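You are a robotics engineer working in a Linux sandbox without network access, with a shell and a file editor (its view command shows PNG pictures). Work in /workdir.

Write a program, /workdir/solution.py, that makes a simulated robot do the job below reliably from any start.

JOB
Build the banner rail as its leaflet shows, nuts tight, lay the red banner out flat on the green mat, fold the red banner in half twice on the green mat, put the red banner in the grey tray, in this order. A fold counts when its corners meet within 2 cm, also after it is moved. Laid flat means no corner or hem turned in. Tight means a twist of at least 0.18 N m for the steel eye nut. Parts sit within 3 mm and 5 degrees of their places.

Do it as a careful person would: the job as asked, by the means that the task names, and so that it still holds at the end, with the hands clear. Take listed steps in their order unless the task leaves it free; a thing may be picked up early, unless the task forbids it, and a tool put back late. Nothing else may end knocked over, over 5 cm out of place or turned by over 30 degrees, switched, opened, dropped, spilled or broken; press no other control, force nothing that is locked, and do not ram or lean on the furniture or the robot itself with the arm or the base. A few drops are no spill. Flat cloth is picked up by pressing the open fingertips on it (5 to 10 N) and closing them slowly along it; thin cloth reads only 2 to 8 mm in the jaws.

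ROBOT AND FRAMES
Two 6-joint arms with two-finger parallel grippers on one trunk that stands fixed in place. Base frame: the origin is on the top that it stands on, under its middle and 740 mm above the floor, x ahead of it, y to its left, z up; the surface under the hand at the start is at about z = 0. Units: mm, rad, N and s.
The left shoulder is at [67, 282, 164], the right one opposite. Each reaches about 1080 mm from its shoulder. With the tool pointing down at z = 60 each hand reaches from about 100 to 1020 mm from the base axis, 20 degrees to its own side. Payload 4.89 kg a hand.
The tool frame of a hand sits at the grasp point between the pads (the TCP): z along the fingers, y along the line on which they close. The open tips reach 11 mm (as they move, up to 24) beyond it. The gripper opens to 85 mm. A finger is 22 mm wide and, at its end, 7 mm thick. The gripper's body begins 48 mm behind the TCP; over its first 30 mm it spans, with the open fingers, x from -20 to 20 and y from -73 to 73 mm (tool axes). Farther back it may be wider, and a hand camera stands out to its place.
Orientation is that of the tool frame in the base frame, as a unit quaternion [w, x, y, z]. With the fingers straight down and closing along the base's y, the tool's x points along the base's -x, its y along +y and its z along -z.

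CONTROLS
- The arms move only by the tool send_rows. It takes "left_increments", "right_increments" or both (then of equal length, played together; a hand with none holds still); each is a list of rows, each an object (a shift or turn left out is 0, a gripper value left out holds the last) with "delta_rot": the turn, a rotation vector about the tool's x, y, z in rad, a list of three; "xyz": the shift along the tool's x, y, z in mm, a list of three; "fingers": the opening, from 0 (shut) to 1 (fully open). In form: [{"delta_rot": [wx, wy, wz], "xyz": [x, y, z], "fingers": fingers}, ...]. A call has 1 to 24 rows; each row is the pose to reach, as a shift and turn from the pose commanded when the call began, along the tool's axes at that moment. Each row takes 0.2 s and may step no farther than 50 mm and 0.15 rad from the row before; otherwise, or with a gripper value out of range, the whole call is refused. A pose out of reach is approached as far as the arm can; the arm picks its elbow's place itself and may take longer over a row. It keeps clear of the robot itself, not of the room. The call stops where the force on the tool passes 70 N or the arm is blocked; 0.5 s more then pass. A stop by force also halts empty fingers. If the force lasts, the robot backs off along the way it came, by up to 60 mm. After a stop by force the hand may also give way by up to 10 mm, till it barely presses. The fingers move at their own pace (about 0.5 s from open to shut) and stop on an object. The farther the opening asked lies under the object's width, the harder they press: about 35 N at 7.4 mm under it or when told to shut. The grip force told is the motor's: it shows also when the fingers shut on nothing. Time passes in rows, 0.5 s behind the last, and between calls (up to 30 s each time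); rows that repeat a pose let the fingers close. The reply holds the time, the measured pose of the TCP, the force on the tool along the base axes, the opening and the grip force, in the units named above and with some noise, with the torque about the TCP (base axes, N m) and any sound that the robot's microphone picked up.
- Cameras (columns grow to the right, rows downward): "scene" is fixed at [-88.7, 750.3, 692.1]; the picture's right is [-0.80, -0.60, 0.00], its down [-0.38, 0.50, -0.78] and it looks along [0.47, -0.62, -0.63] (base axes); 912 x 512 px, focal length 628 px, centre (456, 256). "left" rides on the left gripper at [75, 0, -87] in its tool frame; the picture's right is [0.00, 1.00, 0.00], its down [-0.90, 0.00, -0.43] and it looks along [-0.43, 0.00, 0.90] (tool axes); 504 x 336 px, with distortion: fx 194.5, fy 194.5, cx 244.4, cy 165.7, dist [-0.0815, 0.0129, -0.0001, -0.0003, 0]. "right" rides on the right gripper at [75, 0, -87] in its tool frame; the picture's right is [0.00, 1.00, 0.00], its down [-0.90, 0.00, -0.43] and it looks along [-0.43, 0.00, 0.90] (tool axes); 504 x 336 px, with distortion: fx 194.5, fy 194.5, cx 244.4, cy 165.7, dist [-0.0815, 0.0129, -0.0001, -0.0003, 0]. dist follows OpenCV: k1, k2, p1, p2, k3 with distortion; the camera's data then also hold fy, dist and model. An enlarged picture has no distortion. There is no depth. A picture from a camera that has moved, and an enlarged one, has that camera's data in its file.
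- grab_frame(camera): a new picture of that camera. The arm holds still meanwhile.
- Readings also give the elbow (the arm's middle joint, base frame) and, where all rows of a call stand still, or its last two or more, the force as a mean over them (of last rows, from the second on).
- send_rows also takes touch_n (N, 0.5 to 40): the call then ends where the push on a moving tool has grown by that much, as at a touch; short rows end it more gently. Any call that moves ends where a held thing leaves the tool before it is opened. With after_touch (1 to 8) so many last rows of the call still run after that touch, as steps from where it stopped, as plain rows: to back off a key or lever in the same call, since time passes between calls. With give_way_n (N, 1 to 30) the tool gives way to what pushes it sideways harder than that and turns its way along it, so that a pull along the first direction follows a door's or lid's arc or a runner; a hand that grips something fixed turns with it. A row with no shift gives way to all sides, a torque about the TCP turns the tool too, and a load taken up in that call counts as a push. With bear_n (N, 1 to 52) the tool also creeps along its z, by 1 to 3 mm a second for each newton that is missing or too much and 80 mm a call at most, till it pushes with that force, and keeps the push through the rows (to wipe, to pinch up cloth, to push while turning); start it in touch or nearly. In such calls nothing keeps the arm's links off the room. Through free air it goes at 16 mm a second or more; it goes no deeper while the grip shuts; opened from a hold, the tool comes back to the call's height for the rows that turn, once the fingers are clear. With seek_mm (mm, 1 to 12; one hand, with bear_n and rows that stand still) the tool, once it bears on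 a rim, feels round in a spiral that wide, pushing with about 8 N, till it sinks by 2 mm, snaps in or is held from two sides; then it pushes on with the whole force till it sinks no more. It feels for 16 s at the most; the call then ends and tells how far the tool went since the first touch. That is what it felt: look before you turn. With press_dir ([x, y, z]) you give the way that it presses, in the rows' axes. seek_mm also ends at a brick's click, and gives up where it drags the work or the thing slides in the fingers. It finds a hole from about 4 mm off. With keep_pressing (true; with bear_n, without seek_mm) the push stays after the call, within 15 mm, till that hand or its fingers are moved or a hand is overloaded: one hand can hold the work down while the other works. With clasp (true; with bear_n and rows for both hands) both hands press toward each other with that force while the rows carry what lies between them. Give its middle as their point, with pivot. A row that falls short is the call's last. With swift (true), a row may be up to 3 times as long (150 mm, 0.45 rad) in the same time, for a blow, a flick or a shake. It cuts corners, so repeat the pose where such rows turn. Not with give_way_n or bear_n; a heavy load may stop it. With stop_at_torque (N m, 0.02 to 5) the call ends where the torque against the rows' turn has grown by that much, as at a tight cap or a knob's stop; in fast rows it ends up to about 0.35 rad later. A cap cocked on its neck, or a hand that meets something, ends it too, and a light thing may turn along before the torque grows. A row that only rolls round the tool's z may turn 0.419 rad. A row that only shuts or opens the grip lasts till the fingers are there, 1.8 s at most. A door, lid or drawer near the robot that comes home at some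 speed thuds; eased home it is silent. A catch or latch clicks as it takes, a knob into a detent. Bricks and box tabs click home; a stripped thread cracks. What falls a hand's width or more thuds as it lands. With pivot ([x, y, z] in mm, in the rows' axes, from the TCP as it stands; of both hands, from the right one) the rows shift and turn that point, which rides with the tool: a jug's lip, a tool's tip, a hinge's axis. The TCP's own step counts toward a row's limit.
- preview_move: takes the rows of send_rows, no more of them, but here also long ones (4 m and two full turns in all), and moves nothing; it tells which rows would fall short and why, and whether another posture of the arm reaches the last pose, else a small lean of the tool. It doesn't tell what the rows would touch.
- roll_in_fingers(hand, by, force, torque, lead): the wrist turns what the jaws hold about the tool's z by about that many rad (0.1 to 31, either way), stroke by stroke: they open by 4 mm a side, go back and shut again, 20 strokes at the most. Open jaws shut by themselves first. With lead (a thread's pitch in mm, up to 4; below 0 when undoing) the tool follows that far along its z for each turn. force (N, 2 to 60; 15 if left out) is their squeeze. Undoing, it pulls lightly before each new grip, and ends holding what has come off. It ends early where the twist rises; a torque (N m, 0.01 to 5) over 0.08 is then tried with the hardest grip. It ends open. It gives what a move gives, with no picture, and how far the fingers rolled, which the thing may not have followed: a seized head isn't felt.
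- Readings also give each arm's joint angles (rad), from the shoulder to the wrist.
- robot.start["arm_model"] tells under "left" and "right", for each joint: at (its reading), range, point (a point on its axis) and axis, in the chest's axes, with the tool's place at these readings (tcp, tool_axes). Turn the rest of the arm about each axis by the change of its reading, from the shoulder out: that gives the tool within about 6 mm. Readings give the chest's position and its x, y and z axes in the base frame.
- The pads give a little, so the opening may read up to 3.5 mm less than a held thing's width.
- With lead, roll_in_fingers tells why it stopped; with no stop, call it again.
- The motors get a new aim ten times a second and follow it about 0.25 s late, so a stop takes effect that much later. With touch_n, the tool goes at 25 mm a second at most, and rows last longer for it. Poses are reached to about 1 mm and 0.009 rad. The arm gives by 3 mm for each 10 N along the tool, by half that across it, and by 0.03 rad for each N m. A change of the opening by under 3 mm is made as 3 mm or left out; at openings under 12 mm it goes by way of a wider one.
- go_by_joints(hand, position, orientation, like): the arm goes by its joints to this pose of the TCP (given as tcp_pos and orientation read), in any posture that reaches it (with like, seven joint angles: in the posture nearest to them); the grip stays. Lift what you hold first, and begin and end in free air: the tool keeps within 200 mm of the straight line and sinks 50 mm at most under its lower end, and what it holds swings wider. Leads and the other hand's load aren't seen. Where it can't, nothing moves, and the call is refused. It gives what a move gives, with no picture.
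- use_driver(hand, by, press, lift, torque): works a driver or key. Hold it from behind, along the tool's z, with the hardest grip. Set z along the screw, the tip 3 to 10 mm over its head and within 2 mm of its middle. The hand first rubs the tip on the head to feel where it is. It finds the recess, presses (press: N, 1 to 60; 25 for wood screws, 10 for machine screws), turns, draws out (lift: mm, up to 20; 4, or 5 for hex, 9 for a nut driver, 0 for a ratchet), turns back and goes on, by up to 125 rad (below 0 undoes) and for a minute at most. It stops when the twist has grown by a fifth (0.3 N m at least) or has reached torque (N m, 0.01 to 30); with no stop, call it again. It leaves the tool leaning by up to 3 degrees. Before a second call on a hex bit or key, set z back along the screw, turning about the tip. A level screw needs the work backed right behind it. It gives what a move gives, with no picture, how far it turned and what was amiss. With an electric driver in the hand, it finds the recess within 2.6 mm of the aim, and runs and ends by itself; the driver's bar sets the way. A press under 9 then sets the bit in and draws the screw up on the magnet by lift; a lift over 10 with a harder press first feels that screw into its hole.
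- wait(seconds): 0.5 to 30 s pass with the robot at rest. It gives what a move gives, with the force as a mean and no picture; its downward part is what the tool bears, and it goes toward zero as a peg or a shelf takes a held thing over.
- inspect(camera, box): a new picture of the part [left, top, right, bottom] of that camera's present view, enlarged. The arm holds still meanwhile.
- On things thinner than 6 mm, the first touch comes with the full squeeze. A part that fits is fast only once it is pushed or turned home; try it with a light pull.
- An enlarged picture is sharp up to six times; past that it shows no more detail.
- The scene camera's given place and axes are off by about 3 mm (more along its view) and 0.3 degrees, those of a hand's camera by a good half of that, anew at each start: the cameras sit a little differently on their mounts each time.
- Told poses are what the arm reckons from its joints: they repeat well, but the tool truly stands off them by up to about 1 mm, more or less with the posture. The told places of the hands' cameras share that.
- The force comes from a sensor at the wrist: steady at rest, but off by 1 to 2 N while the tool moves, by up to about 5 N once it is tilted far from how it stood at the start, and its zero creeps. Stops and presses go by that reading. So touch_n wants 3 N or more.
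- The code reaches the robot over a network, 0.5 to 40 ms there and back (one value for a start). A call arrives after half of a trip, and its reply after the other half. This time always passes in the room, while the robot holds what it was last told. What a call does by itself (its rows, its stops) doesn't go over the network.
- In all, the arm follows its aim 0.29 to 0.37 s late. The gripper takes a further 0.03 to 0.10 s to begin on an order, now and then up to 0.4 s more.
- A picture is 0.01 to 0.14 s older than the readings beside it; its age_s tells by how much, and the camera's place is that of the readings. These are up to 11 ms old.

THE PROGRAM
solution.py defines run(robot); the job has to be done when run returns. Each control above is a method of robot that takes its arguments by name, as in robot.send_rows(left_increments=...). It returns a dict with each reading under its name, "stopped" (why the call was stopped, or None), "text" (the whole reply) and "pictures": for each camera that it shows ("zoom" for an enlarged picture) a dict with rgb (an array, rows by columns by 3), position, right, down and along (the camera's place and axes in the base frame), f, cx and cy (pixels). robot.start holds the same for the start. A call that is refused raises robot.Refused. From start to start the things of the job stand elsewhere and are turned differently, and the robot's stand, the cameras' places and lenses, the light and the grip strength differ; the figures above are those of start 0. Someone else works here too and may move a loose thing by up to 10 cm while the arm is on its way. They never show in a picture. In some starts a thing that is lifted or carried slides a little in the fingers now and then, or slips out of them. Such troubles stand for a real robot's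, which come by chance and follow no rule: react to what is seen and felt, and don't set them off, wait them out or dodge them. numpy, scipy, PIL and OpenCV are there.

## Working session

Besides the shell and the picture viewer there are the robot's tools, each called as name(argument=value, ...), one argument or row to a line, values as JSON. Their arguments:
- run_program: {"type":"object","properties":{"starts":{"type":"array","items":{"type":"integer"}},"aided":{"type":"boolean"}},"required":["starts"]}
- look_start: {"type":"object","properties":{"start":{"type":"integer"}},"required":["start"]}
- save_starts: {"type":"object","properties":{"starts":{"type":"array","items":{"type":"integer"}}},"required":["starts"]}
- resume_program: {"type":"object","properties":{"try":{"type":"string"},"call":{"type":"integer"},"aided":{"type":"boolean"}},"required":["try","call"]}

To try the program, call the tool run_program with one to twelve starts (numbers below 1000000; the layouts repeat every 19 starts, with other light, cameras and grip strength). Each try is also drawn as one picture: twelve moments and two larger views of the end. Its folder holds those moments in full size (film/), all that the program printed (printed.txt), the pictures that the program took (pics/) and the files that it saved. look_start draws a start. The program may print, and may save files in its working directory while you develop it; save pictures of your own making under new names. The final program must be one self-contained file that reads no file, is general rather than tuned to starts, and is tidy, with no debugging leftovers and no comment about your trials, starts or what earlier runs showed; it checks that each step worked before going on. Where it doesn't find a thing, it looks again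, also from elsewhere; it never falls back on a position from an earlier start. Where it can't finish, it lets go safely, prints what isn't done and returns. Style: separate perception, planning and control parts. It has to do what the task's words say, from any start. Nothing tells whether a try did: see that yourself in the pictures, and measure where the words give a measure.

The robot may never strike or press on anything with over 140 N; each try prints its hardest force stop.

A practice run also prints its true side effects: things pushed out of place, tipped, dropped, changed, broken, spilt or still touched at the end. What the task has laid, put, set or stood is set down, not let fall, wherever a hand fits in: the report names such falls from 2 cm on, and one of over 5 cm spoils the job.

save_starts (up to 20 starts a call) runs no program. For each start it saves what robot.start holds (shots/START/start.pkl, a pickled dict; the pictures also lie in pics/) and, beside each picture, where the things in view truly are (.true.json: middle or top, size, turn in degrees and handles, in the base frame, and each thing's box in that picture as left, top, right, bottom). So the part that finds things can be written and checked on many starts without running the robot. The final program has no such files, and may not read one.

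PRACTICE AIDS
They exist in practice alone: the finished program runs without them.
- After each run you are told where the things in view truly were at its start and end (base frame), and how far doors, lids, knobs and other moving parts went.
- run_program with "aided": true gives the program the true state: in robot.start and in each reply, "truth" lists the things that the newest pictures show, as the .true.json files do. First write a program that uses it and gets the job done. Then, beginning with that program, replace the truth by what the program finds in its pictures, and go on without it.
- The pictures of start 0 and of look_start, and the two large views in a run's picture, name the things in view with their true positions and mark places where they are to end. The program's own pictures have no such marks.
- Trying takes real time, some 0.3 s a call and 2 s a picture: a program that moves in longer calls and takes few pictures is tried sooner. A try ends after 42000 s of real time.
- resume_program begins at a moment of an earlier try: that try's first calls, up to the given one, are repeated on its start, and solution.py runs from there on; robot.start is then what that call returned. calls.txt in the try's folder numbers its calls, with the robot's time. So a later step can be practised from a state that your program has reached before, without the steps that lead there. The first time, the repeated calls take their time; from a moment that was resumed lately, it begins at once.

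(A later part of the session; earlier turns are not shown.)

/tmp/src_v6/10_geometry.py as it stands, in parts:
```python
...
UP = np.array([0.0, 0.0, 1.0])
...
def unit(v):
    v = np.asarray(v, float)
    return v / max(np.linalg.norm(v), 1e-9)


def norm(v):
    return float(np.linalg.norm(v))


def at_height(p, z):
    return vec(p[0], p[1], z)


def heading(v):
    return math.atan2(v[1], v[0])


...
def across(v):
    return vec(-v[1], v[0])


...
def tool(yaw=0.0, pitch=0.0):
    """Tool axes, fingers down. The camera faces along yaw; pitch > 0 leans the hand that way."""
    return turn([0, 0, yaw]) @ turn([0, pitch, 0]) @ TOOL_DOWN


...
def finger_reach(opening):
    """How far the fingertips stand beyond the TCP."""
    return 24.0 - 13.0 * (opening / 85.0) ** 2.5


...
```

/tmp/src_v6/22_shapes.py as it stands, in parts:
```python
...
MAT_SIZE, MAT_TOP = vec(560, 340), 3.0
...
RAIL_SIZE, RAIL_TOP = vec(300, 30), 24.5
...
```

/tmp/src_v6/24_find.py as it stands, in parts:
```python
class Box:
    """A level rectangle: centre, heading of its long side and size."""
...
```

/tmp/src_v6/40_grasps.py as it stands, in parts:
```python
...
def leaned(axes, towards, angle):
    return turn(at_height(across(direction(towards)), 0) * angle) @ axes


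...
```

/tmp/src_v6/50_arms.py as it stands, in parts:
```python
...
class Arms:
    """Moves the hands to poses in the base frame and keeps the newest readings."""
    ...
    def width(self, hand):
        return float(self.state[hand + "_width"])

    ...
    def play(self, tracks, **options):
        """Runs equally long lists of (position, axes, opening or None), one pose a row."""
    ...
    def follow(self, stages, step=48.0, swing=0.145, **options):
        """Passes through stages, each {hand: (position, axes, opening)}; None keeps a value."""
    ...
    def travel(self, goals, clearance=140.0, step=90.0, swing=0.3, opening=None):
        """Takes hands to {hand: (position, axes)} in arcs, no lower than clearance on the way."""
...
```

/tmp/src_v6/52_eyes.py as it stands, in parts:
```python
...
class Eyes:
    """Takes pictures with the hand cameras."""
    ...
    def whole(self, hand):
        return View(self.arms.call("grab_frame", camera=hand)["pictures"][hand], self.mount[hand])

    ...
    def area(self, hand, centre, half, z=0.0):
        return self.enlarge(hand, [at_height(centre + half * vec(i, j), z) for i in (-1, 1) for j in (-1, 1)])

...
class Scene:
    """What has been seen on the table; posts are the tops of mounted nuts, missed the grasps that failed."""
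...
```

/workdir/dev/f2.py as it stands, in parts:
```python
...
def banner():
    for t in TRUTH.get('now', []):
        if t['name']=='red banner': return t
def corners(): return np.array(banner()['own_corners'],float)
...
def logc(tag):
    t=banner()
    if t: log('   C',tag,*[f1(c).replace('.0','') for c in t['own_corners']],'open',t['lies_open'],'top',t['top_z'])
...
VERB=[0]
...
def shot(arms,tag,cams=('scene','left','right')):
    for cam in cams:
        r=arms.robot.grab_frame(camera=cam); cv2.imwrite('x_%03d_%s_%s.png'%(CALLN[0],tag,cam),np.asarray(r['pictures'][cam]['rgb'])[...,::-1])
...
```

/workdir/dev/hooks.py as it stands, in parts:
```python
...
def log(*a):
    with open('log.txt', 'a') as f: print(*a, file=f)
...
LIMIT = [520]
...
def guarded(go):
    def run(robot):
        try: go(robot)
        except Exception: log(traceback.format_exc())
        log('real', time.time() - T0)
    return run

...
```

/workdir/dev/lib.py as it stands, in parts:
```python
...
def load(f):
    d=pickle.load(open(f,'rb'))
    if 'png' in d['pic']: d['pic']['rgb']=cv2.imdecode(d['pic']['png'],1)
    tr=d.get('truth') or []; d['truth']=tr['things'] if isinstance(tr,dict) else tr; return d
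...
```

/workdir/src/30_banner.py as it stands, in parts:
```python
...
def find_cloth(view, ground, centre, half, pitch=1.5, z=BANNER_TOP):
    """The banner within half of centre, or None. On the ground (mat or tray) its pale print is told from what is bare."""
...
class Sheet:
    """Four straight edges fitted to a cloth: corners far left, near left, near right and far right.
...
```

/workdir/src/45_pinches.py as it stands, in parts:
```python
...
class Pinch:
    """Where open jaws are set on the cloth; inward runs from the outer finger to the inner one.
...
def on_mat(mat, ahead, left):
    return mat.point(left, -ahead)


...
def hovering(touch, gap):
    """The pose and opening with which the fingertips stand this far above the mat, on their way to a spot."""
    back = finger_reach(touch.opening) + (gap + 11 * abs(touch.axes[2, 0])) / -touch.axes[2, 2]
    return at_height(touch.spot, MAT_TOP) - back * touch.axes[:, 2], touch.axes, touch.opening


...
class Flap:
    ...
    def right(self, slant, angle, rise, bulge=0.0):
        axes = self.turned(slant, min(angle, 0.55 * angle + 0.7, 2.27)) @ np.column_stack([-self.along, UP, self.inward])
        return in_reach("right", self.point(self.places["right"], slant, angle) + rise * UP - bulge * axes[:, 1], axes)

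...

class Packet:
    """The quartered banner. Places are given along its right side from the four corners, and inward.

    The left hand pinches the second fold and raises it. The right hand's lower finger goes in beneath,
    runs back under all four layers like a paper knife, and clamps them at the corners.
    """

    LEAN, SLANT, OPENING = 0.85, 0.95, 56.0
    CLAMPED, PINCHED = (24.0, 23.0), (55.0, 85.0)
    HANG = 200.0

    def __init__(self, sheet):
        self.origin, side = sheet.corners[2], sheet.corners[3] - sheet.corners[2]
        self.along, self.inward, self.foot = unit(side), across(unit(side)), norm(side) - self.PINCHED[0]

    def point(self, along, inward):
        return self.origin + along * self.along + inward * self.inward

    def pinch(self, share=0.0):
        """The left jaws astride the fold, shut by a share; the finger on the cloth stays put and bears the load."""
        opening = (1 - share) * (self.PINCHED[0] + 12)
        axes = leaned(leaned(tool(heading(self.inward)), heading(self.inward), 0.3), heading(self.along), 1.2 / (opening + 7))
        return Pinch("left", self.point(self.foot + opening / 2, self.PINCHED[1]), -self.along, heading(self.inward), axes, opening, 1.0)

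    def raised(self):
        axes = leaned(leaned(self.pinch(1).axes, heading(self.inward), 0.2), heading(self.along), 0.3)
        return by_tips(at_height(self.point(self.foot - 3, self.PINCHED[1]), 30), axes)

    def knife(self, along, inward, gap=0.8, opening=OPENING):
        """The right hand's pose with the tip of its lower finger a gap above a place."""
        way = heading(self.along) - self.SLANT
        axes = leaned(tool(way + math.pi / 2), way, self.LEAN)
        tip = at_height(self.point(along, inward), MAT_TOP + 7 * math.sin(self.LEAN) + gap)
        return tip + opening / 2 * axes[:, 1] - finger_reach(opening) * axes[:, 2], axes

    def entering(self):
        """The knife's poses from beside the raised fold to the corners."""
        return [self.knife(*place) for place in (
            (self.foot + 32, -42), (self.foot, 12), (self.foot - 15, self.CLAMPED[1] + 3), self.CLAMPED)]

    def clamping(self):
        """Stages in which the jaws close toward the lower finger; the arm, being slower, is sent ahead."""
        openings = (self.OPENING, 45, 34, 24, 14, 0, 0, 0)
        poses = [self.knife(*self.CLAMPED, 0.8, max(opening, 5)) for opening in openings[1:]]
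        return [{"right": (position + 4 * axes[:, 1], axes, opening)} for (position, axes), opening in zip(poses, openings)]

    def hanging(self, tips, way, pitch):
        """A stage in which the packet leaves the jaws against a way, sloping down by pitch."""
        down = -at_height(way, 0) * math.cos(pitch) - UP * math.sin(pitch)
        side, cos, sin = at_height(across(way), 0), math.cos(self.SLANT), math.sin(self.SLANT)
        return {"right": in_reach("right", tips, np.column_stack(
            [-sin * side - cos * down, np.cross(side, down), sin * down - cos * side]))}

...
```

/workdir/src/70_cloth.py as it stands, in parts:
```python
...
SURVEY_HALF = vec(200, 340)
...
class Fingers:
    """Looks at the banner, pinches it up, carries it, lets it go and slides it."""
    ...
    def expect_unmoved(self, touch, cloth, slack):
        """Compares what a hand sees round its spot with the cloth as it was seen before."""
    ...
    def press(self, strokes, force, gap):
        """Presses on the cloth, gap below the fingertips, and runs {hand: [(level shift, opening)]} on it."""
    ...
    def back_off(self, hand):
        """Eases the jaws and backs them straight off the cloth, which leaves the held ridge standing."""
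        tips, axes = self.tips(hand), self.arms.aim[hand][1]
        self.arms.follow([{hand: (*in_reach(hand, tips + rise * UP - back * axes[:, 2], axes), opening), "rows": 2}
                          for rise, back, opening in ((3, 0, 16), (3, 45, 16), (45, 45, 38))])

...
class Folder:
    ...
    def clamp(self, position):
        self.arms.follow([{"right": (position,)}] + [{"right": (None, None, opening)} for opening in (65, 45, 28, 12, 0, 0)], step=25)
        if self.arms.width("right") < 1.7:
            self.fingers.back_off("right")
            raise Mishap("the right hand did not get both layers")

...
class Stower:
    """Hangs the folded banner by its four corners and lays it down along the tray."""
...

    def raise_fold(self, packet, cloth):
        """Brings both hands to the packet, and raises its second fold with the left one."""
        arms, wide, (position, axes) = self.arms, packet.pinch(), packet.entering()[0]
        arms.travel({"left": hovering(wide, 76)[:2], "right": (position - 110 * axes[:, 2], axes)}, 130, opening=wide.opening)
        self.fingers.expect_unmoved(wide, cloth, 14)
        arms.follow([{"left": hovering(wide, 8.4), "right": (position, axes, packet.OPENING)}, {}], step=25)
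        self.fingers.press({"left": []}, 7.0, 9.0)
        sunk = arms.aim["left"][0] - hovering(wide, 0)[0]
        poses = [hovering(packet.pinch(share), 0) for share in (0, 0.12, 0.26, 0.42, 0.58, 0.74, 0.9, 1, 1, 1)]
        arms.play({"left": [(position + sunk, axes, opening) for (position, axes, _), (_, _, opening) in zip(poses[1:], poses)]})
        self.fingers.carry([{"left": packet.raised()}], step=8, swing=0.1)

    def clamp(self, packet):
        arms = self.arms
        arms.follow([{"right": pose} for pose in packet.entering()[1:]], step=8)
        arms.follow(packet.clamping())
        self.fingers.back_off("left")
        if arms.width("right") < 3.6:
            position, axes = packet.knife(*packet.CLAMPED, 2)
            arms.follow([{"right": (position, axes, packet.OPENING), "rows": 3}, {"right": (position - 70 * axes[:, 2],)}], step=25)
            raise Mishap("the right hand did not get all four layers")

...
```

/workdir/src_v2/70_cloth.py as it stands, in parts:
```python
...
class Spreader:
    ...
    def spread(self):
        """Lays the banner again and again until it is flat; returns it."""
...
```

View /workdir/view/a.png

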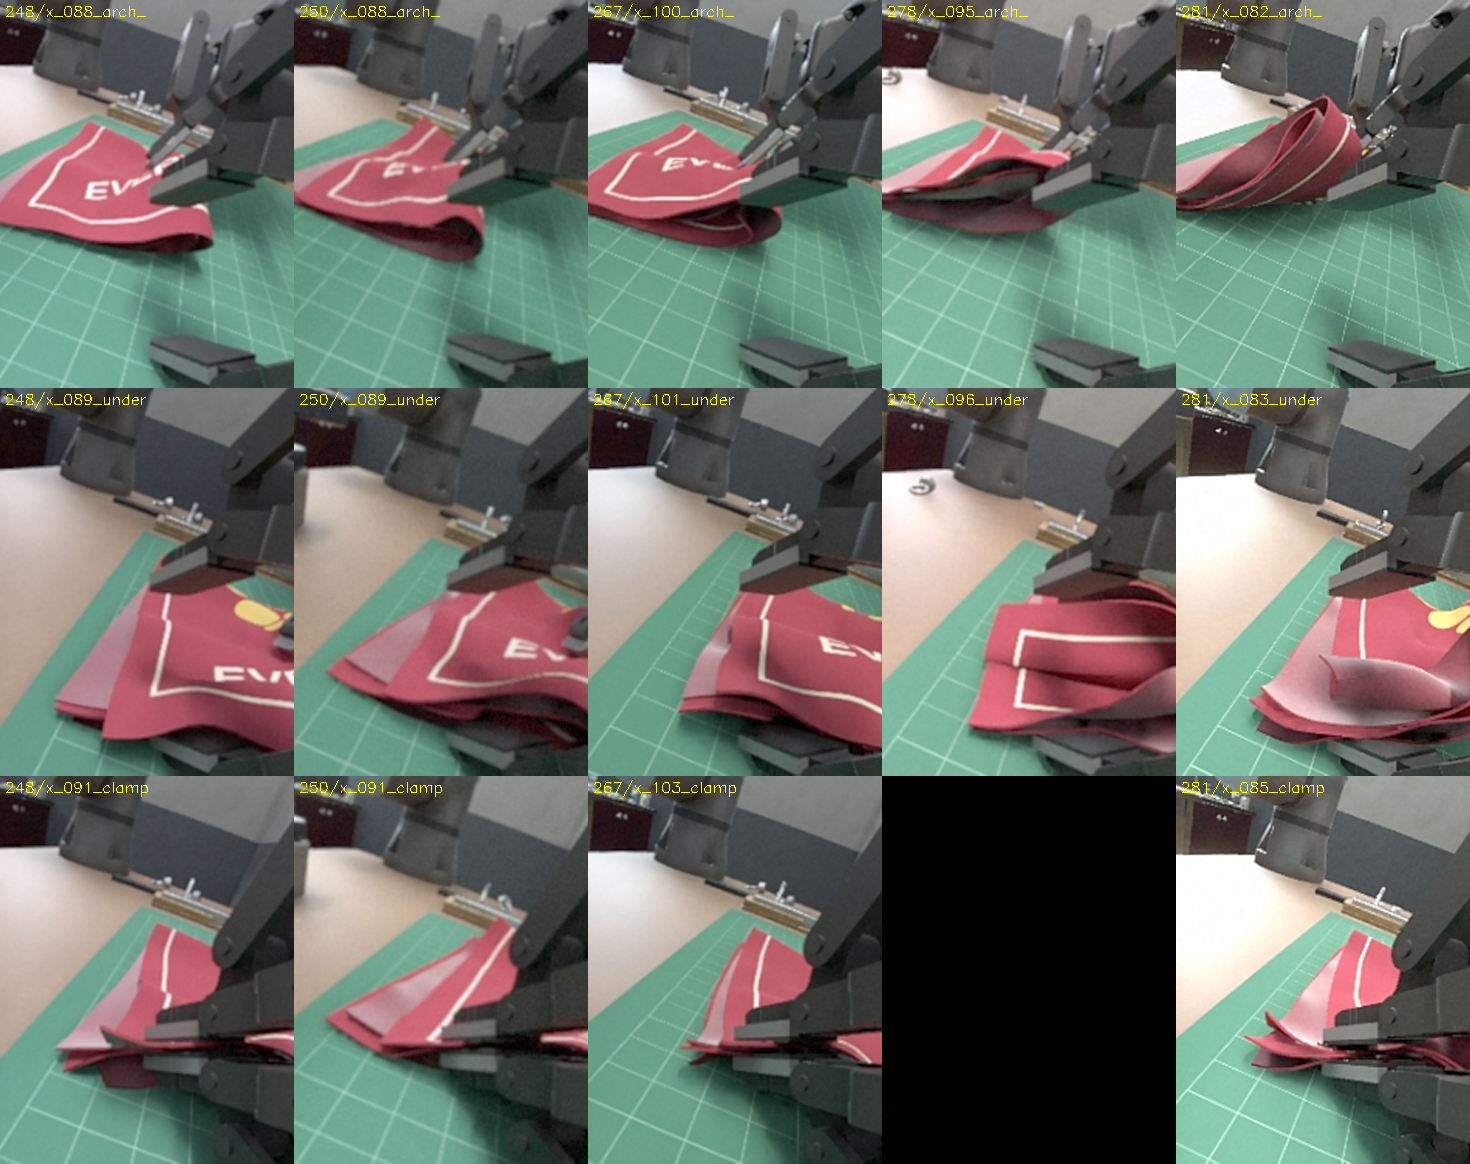

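```bash
cd /workdir && python - <<'E'
p='src/45_pinches.py'; s=open(p).read()
a=s.index('class Packet:'); b=s.index('    def hanging(self')
s=s[:a]+'''class Packet:
    """The quartered banner. Places are given along its right side from the four corners, and inward.

    The left jaws push the second fold up. The right hand's lower finger goes in beneath it, runs back
    under all four layers like a paper knife, and clamps them at the corners.
    """

    LEAN, SLANT, OPENING = 0.85, 0.95, 44.0
    CLAMPED, PINNED = (24.0, 23.0), (77.0, 92.0)
    HANG = 200.0

    def __init__(self, sheet):
        self.origin, side = sheet.corners[2], sheet.corners[3] - sheet.corners[2]
        self.length, self.along, self.inward = norm(side), unit(side), across(unit(side))

    def point(self, along, inward):
        return self.origin + along * self.along + inward * self.inward

    def arching(self, opening):
        """The left jaws astride the second fold; the finger on the cloth stays put and bears the load."""
        axes = leaned(tool(heading(self.inward)), heading(self.inward), 0.3)
        return Pinch("left", self.point(self.length - self.PINNED[0] + opening / 2, self.PINNED[1]), -self.along,
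                     heading(self.inward), leaned(axes, heading(self.along), 1.2 / (opening + 7)), opening, 1.0)

    def knife(self, along, inward, gap=0.8, opening=OPENING):
        """The right hand's pose with the tip of its lower finger a gap above a place."""
        way = heading(self.along) - self.SLANT
        axes = leaned(tool(way + math.pi / 2), way, self.LEAN)
        tip = at_height(self.point(along, inward), MAT_TOP + 7 * math.sin(self.LEAN) + gap)
        return tip + opening / 2 * axes[:, 1] - finger_reach(opening) * axes[:, 2], axes

    def entering(self):
        """The knife's poses from beyond the fold to the corners."""
        return [self.knife(*place) for place in (
            (self.length + 20, 13), (self.length - 50, 15), (self.length - 85, self.CLAMPED[1]), self.CLAMPED)]

    def clamping(self):
        """Stages in which the jaws close toward the lower finger; the arm, being slower, is sent ahead."""
        openings = (self.OPENING, 34, 24, 14, 0, 0, 0)
        poses = [self.knife(*self.CLAMPED, 0.8, max(opening, 5)) for opening in openings[1:]]
        return [{"right": (position + 4 * axes[:, 1], axes, opening)} for (position, axes), opening in zip(poses, openings)]

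'''+s[b:]
open(p,'w').write(s)
p='src/70_cloth.py'; s=open(p).read()
a=s.index('    def raise_fold(self, packet'); b=s.index('    def clamp(self, packet',a)
s=s[:a]+'''    def raise_fold(self, packet, cloth):
        """Brings both hands to the packet, and humps it up with the left one."""
        arms, wide, (position, axes) = self.arms, packet.arching(85), packet.entering()[0]
        arms.travel({"left": hovering(wide, 76)[:2], "right": (position - 130 * axes[:, 2], axes)}, 130, opening=85)
        self.fingers.expect_unmoved(wide, cloth, 14)
        arms.follow([{"left": hovering(wide, 8.4), "right": (position, axes, packet.OPENING)}, {}], step=25)
        self.fingers.press({"left": []}, 7.0, 9.0)
        sunk = arms.aim["left"][0] - hovering(wide, 0)[0]
        openings = (85, 78, 70, 61, 52, 42, 42, 42, 42)
        poses = [hovering(packet.arching(opening), 0) for opening in openings[1:]]
        arms.play({"left": [(position + sunk, axes, opening) for (position, axes, _), opening in zip(poses, openings)]})

'''+s[b:]
s=s.replace('''        self.fingers.back_off("left")
        if arms.width("right") < 3.6:''','''        position = arms.aim["left"][0]
        arms.follow([{"left": (position + 8 * UP, None, 56)}, {"left": (position + 90 * UP,)}], step=30)
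        if arms.width("right") < 3.9:''')
open(p,'w').write(s)
E
cat > dev/g9.py <<'E'
def setup(robot):
    arms=Arms(robot); eyes=Eyes(arms); scene=Scene()
    view=eyes.whole('right')
    t=[t for t in TRUTH['now'] if t['name']=='green mat'][0]
    scene.mat=mat=Box(t['top'][:2],math.pi/2,MAT_SIZE)
    scene.rail=Box(on_mat(mat,0,335),0,RAIL_SIZE)
    return arms,eyes,scene,Fingers(arms,eyes,scene)
def trial(st,packet,sheet):
    arms=st.arms
    st.raise_fold(packet,sheet.cloth); shot(arms,'arch',('right',))
    for k,pose in enumerate(packet.entering()[1:]):
        arms.follow([{'right':pose}],step=8); shot(arms,'in%d'%k,('right',))
def go(robot):
    arms,eyes,scene,fingers=setup(robot); VERB[0]=1
    sheet=Sheet(find_cloth(eyes.area('right',scene.mat.xy,SURVEY_HALF),scene.mat,scene.mat.xy,SURVEY_HALF),scene.mat); logc('start')
    st=Stower(arms,eyes,scene,fingers); packet=Packet(sheet)
    trial(st,packet,sheet)
    arms.follow(packet.clamping()); log('   = WID%.1f S%.0f'%(arms.width('right'),spread())); shot(arms,'clamped',('right',))
LIMIT[0]=1000
run=guarded(go)
E
cat > dev/last.sh <<'E'
#!/bin/sh
cd /workdir; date; for R in $(ls -d runs/* | tail -${1:-1}); do echo $R; grep -v "pic\|sheet" $R/log.txt | sed 's/ open .*top/ top/; s/T-\?0\.[0-9]* j[-0-9.]* //g' | cut -c1-130; done
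python - ${1:-1} <<'P'
import cv2,glob,numpy as np,sys
rows=[]
for R in sorted(glob.glob('runs/*'))[-int(sys.argv[1]):]:
    ims=[]
    for f in sorted(glob.glob(R+'/x_*right.png'))[:6]:
        im=cv2.imread(f)[90:280,170:400]; im=cv2.resize(np.rot90(im).copy(),None,fx=1.5,fy=1.5,interpolation=cv2.INTER_CUBIC)
        im=np.clip((im/255.)**0.7*255,0,255).astype(np.uint8)
        cv2.putText(im,f[5:8]+f[17:30],(4,16),0,0.5,(0,255,255),1); ims.append(im)
    rows.append(ims)
n=max(map(len,rows))
cv2.imwrite('view/a.png',np.vstack([np.hstack(r+[rows[0][0]*0]*(n-len(r))) for r in rows]))
P
E
dev/build.sh f2 g9
```

```text
(no output)
```

resume_program(
  try="055_start229",
  call=79,
  aided=true,
)

```text
start 229: the program ran to its end; ended at 163 s after 18 calls; force stops 0; side effects: banner is still touched; picture: runs/057_start229/film.png
truly, at the start (base frame, mm): black clamp strip middle [274.0, 326.0, 5.0], turned 2.0 degrees; white nylon spacer middle [480.0, 351.0, 5.0], turned 51.0 degrees; white nylon spacer middle [385.0, 391.0, 5.0], turned -67.0 degrees; steel eye nut middle [201.0, 441.0, 8.0], turned -91.0 degrees; steel eye nut middle [267.0, 393.0, 8.0], turned -107.0 degrees; red banner middle [366.0, -69.0, 24.0], its own corners [[283.0, -181.0, 4.0], [388.0, -138.0, 4.0], [530.0, -93.0, 4.0], [363.0, -4.0, 37.0]], 23% lying open; green mat top [372.0, -100.0, 3.0], turned -90.0 degrees; grey tray top [388.0, -535.0, 4.0], turned -96.0 degrees; banner rail leaflet middle [648.0, 215.0, 133.0], turned -91.0 degrees
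truly, at the end (base frame, mm): black clamp strip middle [274.0, 326.0, 5.0], turned 2.0 degrees; white nylon spacer middle [480.0, 351.0, 5.0], turned 51.0 degrees; white nylon spacer middle [385.0, 391.0, 5.0], turned -67.0 degrees; steel eye nut middle [201.0, 441.0, 8.0], turned -91.0 degrees; steel eye nut middle [267.0, 393.0, 8.0], turned -107.0 degrees; red banner middle [312.0, -75.0, 14.0], its own corners [[245.0, -173.0, 16.0], [246.0, -166.0, 7.0], [245.0, -169.0, 11.0], [241.0, -163.0, 9.0]], 21% lying open; green mat top [372.0, -100.0, 3.0], turned -90.0 degrees; grey tray top [388.0, -535.0, 4.0], turned -96.0 degrees; banner rail middle [372.0, 235.0, 29.0], turned 0.0 degrees; grey tray middle [388.0, -535.0, 18.0], turned -96.0 degrees; banner rail leaflet middle [648.0, 215.0, 133.0], turned -91.0 degrees
```

```bash
cd /workdir && dev/last.sh
```

```text
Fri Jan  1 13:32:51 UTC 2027
runs/057_start229
   C start (256,-185,9) (257,-180,4) (254,-180,6) (248,-175,6) top 24.0
5 144.0 raise_fold<trial  l(352.8,-60.6,91.9) F(1.0,-1.1,-0.6) w85.1 r(474.3,-242.5,126.5) F(1.8,-2.4,1.6) w85.1 
   C v (256,-185,9) (257,-180,4) (254,-180,6) (248,-175,6) top 24.0
7 146.1 raise_fold<trial  l(353.8,-81.7,24.9) F(0.1,-1.3,-0.9) w85.1 r(414.1,-166.2,40.9) F(2.5,-2.1,1.2) w44.4 
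   C v (256,-185,9) (257,-180,4) (254,-180,6) (248,-175,6) top 24.0
8 148.0 press<raise_fold bear_n=7 l(353.6,-84.9,17.1) F(-0.2,-0.2,3.6) w85.6 
   C v (256,-185,9) (257,-180,4) (254,-180,6) (248,-175,6) top 23.0
9 155.1 raise_fold<trial  l(333.0,-82.9,27.4) F(3.8,-0.5,5.4) w42.9 
   C v (263,-186,9) (264,-180,4) (260,-180,6) (254,-175,6) top 39.0
10 157.6 trial<go  r(343.6,-168.1,40.6) F(2.4,-2.1,1.4) w44.4 
   C v (261,-185,9) (263,-179,4) (260,-180,6) (253,-174,6) top 52.0
11 159.3 trial<go  r(309.0,-161.7,40.4) F(3.1,-1.5,1.1) w44.4 
   C v (248,-176,9) (253,-171,4) (249,-171,6) (243,-165,6) top 56.0
12 160.8 trial<go  r(276.9,-163.1,40.3) F(2.5,-2.0,1.5) w44.4 
   C v (241,-169,17) (244,-163,4) (241,-164,7) (237,-160,7) top 41.0
13 163.3 go<run  r(284.6,-172.3,31.0) F(1.1,-1.1,5.6) w4.0 
   C v (245,-173,16) (246,-166,7) (245,-169,11) (241,-163,9) top 49.0
   = WID4.0 S13
real 1332.3526260852814
```

View /workdir/view/a.png

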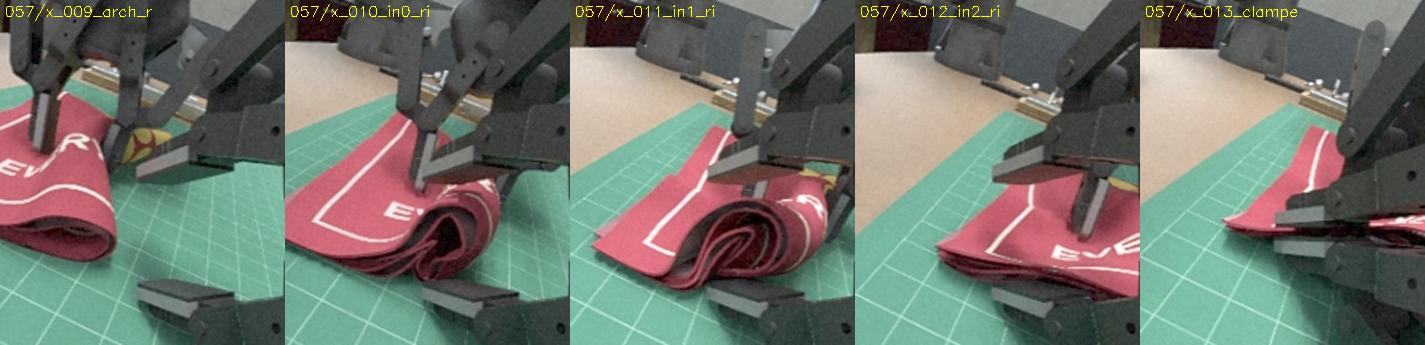

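```bash
cd /workdir && wc -l src/*.py && cat src/10_geometry.py src/50_arms.py src/52_eyes.py
```

```text
   121 src/10_geometry.py
   232 src/20_vision.py
    98 src/22_shapes.py
   141 src/24_find.py
   226 src/30_banner.py
   119 src/40_grasps.py
   418 src/45_pinches.py
   138 src/50_arms.py
   101 src/52_eyes.py
   420 src/60_rail.py
   557 src/70_cloth.py
    32 src/80_run.py
  2603 total
import math
from collections import namedtuple

import cv2
import numpy as np
from scipy import ndimage, optimize
from scipy.spatial.transform import Rotation

# ======================================================================================
# Geometry
# ======================================================================================

UP = np.array([0.0, 0.0, 1.0])
TOOL_DOWN = np.diag([-1.0, 1.0, -1.0])
HANDS = ("left", "right")


class Failed(Exception):
    """A step of the job cannot be completed."""


class Mishap(Exception):
    """An attempt went wrong; another one may succeed."""


def vec(*values):
    return np.array(values, float)


def unit(v):
    v = np.asarray(v, float)
    return v / max(np.linalg.norm(v), 1e-9)


def norm(v):
    return float(np.linalg.norm(v))


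def at_height(p, z):
    return vec(p[0], p[1], z)


def heading(v):
    return math.atan2(v[1], v[0])


def direction(angle):
    return vec(math.cos(angle), math.sin(angle))


def across(v):
    return vec(-v[1], v[0])


def wrap(angle, period=2 * math.pi):
    return (angle + period / 2) % period - period / 2


def turn(rotvec):
    return Rotation.from_rotvec(rotvec).as_matrix()


def rotvec_of(matrix):
    return Rotation.from_matrix(matrix).as_rotvec()


def tool(yaw=0.0, pitch=0.0):
    """Tool axes, fingers down. The camera faces along yaw; pitch > 0 leans the hand that way."""
    return turn([0, 0, yaw]) @ turn([0, pitch, 0]) @ TOOL_DOWN


def other(hand):
    return "right" if hand == "left" else "left"


# The arms: base axes, the side on which the wrist is set off, and link lengths.
ARM_BASE = {"left": vec(60, 420), "right": vec(60, -420)}
WRIST_SIDE = {"left": -1.0, "right": 1.0}
WRIST_OFFSET, WRIST_TO_TCP = 133.0, 242.0


def finger_reach(opening):
    """How far the fingertips stand beyond the TCP."""
    return 24.0 - 13.0 * (opening / 85.0) ** 2.5


def arm_heading(hand, position, axes=TOOL_DOWN):
    """The direction in which the arm's plane points when its hand has this pose."""
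    wrist = (position - WRIST_TO_TCP * axes[:, 2])[:2] - ARM_BASE[hand]
    return heading(wrist) - WRIST_SIDE[hand] * math.asin(min(1.0, WRIST_OFFSET / norm(wrist)))


def split_yaw(axes):
    """Returns yaw and lean (a rotation vector) with axes = Rz(yaw) turn(lean) TOOL_DOWN."""
    _, _, z, w = Rotation.from_matrix(axes @ TOOL_DOWN).as_quat()
    yaw = wrap(2 * math.atan2(z, w))
    return yaw, rotvec_of(turn([0, 0, -yaw]) @ axes @ TOOL_DOWN)


def wrist_roll(hand, position, axes):
    return wrap(split_yaw(axes)[0] - arm_heading(hand, position, axes))


def swing_path(hand, start, end, count=12):
    """Poses between two poses that circle the arm's base and keep the wrist within its range."""
    ends = []
    for p, r in (start, end):
        offset = p[:2] - ARM_BASE[hand]
        bearing = wrap(heading(offset) + WRIST_SIDE[hand] * 0.6) - WRIST_SIDE[hand] * 0.6
        facing = bearing + wrap(arm_heading(hand, p, r) - bearing)
        ends.append(np.r_[bearing, norm(offset), p[2], facing + wrist_roll(hand, p, r), split_yaw(r)[1]])
    poses = []
    for k in range(1, count + 1):
        v = ends[0] + (ends[1] - ends[0]) * k / count
        poses.append((at_height(ARM_BASE[hand] + v[1] * direction(v[0]), v[2]),
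                      turn([0, 0, v[3]]) @ turn(v[4:]) @ TOOL_DOWN))
    return poses


def leveled(axes):
    return tool(split_yaw(axes)[0])

# ======================================================================================
# Control: the two arms
# ======================================================================================

class Arms:
    """Moves the hands to poses in the base frame and keeps the newest readings."""

    ROWS = 24
    GIVE = 0.4  # mm for each newton along the tool

    def __init__(self, robot):
        self.robot = robot
        self.state = robot.start
        self.leaflet = None
        self.aim = {hand: (self.position(hand), self.axes(hand)) for hand in HANDS}

    def call(self, control, **arguments):
        try:
            reply = getattr(self.robot, control)(**arguments)
        except self.robot.Refused as refusal:
            raise Mishap(f"the robot refused {control}: {refusal}") from refusal
        if "left_tcp_pos" in reply:
            self.state = reply
        return reply

    def position(self, hand):
        return np.array(self.state[hand + "_tcp_pos"], float)

    def axes(self, hand):
        w, x, y, z = self.state[hand + "_orientation"]
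        return Rotation.from_quat([x, y, z, w]).as_matrix()

    def width(self, hand):
        return float(self.state[hand + "_width"])

    def force(self, hand):
        return np.array(self.state.get(hand + "_mean force", self.state[hand + "_ft_force"]), float)

    def torque(self, hand):
        return np.array(self.state[hand + "_ft_torque"], float)

    def joints(self, hand):
        return np.array(self.state[hand + "_joint angles"], float)

    def rows(self, hand, poses):
        """The rows for poses (position, axes, opening or None), counted from the commanded pose."""
        p0, r0 = self.aim[hand]
        return [{"xyz": (r0.T @ (p - p0)).tolist(), "delta_rot": rotvec_of(r0.T @ r).tolist(),
                 **({} if opening is None else {"fingers": float(np.clip(opening / 85.0, 0, 1))})}
                for p, r, opening in poses]

    def note_aim(self, hand, asked, stopped, pressing):
        """Keeps track of the commanded pose, which stops and presses move away from the pose asked."""
        (p, r), force = (self.position(hand), self.axes(hand)), self.force(hand)
        if stopped or norm(p - asked[0]) > 2.5 + self.GIVE * norm(force) + 100 * pressing:
            asked = (p, r)
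        if pressing:
            self.aim[hand] = (asked[0] + r[:, 2] * ((p - self.GIVE * force - asked[0]) @ r[:, 2]), asked[1])
        else:
            trust = 0.25 * (norm(force) < 2.5)
            self.aim[hand] = (asked[0] + trust * (p - asked[0]), asked[1] @ turn(trust * rotvec_of(asked[1].T @ r)))

    def play(self, tracks, **options):
        """Runs equally long lists of (position, axes, opening or None), one pose a row."""
        for first in range(0, len(next(iter(tracks.values()))), self.ROWS):
            parts = {hand: poses[first:first + self.ROWS] for hand, poses in tracks.items()}
            reply = self.call("send_rows", **{hand + "_increments": self.rows(hand, poses)
                                              for hand, poses in parts.items()}, **options)
            for hand, poses in parts.items():
                self.note_aim(hand, poses[-1], reply["stopped"], "bear_n" in options)
            if reply["stopped"] or any(norm(self.aim[hand][0] - poses[-1][0]) > 2 for hand, poses in parts.items()):
                break
        return reply

    def follow(self, stages, step=48.0, swing=0.145, **options):
        """Passes through stages, each {hand: (position, axes, opening)}; None keeps a value."""
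        hands = [hand for hand in HANDS if any(hand in stage for stage in stages)]
        now = dict(self.aim)
        tracks = {hand: [] for hand in hands}
        for stage in stages:
            legs = {}
            for hand in hands:
                p0, r0 = now[hand]
                p, r, opening = (tuple(stage.get(hand, ())) + (None,) * 3)[:3]
                now[hand] = (p0 if p is None else np.asarray(p, float), r0 if r is None else r)
                legs[hand] = (p0, r0, now[hand][0] - p0, rotvec_of(r0.T @ now[hand][1]), opening)
            pace = stage.get("step", step)
            count = max([stage.get("rows", 1)] + [
                math.ceil(max(norm(leg[2]) / pace, norm(leg[3]) / swing) - 1e-6) for leg in legs.values()])
            for hand, (p0, r0, shift, rotation, opening) in legs.items():
                tracks[hand] += [(p0 + shift * k / count, r0 @ turn(rotation * k / count), opening)
                                 for k in range(1, count + 1)]
        if max([step] + [stage.get("step", 0) for stage in stages]) > 50 or swing > 0.15:
            options["swift"] = True
        return self.play(tracks, **options)

    def move(self, hand, position=None, axes=None, opening=None, **options):
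        return self.follow([{hand: (position, axes, opening)}], **options)

    def shift(self, hand, offset, opening=None, **options):
        return self.move(hand, self.aim[hand][0] + offset, None, opening, **options)

    def roll(self, hand, angle, pace, **options):
        """Turns a hand about its own axis, by pace a row."""
        (p, r), count = self.aim[hand], max(2, math.ceil(abs(angle) / pace))
        return self.play({hand: [(p, r @ turn(UP * angle * k / count), None) for k in range(1, count + 1)]}, **options)

    def route(self, hand, goal, clearance):
        return plan_route(hand, self.aim[hand], goal, clearance, self.leaflet)

    def travel(self, goals, clearance=140.0, step=90.0, swing=0.3, opening=None):
        """Takes hands to {hand: (position, axes)} in arcs, no lower than clearance on the way."""
        routes = {hand: self.route(hand, goal, clearance) for hand, goal in goals.items()}
        costs = {hand: np.cumsum([0.0] + [
            max(norm(b[0] - a[0]) / step, norm(rotvec_of(a[1].T @ b[1])) / swing, 1e-4)
            for a, b in zip(route, route[1:])]) for hand, route in routes.items()}
        count = math.ceil(max(cost[-1] for cost in costs.values()) + 0.8)
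        shares = np.cumsum([0.6] + [1.0] * (count - 2) + [0.6])[:count]
        tracks = {}
        for hand, route in routes.items():
            marks = np.interp(shares / shares[-1] * costs[hand][-1], costs[hand], np.arange(len(route)))
            tracks[hand] = []
            for mark in marks:
                k = min(int(mark), len(route) - 2)
                (p0, r0), (p1, r1), part = route[k], route[k + 1], mark - k
                tracks[hand].append((p0 + (p1 - p0) * part, r0 @ turn(rotvec_of(r0.T @ r1) * part), opening))
        self.play(tracks, **({"swift": True} if step > 48 or swing > 0.145 else {}))
        for hand, goal in goals.items():
            self.expect_at(hand, goal[0])

    def expect_at(self, hand, position, tolerance=10.0):
        if norm(self.position(hand) - position) > tolerance:
            raise Mishap(f"the {hand} hand did not get where it was sent")

    def can_follow(self, hand, poses):
        rows = self.rows(hand, [(p, r, None) for p, r in poses])
        return self.call("preview_move", **{hand + "_increments": rows})["text"].startswith("every row")

# ======================================================================================
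# Control: looking round
# ======================================================================================

class Eyes:
    """Takes pictures with the hand cameras."""

    def __init__(self, arms):
        self.arms = arms
        self.mount = {hand: np.zeros(6) for hand in HANDS}
        self.sample = {hand: (self.whole(hand), arms.position(hand), arms.axes(hand)) for hand in HANDS}

    def whole(self, hand):
        return View(self.arms.call("grab_frame", camera=hand)["pictures"][hand], self.mount[hand])

    def pixels_of(self, hand, points):
        """Where points lie in the hand camera's present view."""
        view, position, axes = self.sample[hand]
        return view.project((points - self.arms.position(hand)) @ self.arms.axes(hand) @ axes.T + position)

    def enlarge(self, hand, points):
        pixels = self.pixels_of(hand, np.array(points, float))
        size = np.array(self.sample[hand][0].rgb.shape[1::-1])
        low = np.clip(pixels.min(0), 0, size - 40)
        high = np.clip(pixels.max(0), low + 30, size)
        picture = self.arms.call("inspect", camera=hand, box=[*low.tolist(), *high.tolist()])["pictures"]["zoom"]
        return View(picture, self.mount[hand])

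    def area(self, hand, centre, half, z=0.0):
        return self.enlarge(hand, [at_height(centre + half * vec(i, j), z) for i in (-1, 1) for j in (-1, 1)])

    def spot(self, hand, point, radius):
        return self.enlarge(hand, circle(point, UP, radius, radius / 2)[:, :3])


PART_RADII = {"flat spacer": 9.0, "tipped spacer": 11.0, "lying nut": 20.0, "standing nut": 15.0}


class Scene:
    """What has been seen on the table; posts are the tops of mounted nuts, missed the grasps that failed."""

    def __init__(self):
        self.mat = self.rail = self.strip = self.leaflet = self.tray = self.overview = None
        self.parts, self.posts, self.missed = [], [], []

    def floor_at(self, xy):
        return MAT_TOP if self.mat.outside(xy) < 0 else 0.0

    def covered(self):
        """The ground that the rail in its cradle and the loose strip take up."""
        boxes = [Box(self.rail.xy, self.rail.angle, RAIL_SIZE + (16, 16))] if self.rail else []
        return boxes + ([Box(self.strip.xy, self.strip.angle, STRIP_SIZE)] if self.strip else [])

    def hand_room(self, position, axes, opening):
        """How far a hand that stands on the table stays from the leaflet, the finished rail and the tray's rim."""
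        body, tips = (position + points @ axes.T for points in (HAND_CORNERS, fingertip_corners(opening + 16)))
        gaps = [leaflet_clearance(self.leaflet, position, axes), body[:, 2].min() - MAT_TOP]
        if self.rail:
            cradle = self.covered()[0]
            gaps += [np.maximum(cradle.outside(body), body[:, 2] - 85).min(), cradle.outside(tips).min()]
        if self.tray:
            gaps += [np.maximum(self.tray.outside(body), body[:, 2] - TRAY_RIM).min() - 4,
                     max(self.tray.outside(tips).min(), -self.tray.outside(tips).max() - 4)]
        return min(gaps)

    def ground_room(self, points):
        """How far points on the table lie from what stands round the mat."""
        boxes = self.covered() + [box for box in (self.leaflet, self.tray) if box]
        return np.min([box.outside(points) for box in boxes], 0)

    def rail_is_clear_of(self, part):
        return self.rail is None or self.rail.outside(part.xy) > 0

    def room_at(self, points, wanted):
        """How far the points are from all things but the wanted one."""
        gaps = [box.outside(points).min() for box in self.covered() if norm(box.xy - wanted.xy) > 10]
        gaps += [np.linalg.norm(points[:, :2] - part.xy, axis=1).min() - PART_RADII[part.kind]
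                 for part in self.parts if norm(part.xy - wanted.xy) > 15]
        return min(gaps, default=100.0)

    def forget(self, xy):
        self.parts = [part for part in self.parts if norm(part.xy - xy) > 22]

    def note(self, part):
        self.forget(part.xy)
        self.parts.append(part)

    def free_spot(self, size):
        """A bare box on the mat, as near to the rail as can be; its long side lies across the mat."""
        plan = Plan(self.overview, self.mat.xy, MAT_SIZE / 2, MAT_TOP, 3.0, self.mat.angle)
        taken = plan.xy[morph(plan.colours()[0] > 0.2, cv2.MORPH_OPEN, 1)]
        taken = np.vstack([taken.reshape(-1, 2)] + [part.xy for part in self.parts])
        spots = []
        for along in np.arange(-220, 221, 20):
            for side in (0, 40, -40, 80, -80) if size[0] < 150 else (0,):
                box = Box(self.mat.point(along, side), self.mat.angle - math.pi / 2, size)
                room = min([30.0, *box.outside(taken)])
                reach = min(reach_margin(hand, at_height(box.xy, 30), TOOL_DOWN) for hand in HANDS)
                spots.append((norm(box.xy - self.rail.xy) - 20 * room - 5 * min(reach, 40), box))
        return min(spots, key=lambda spot: spot[0])[1]
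```

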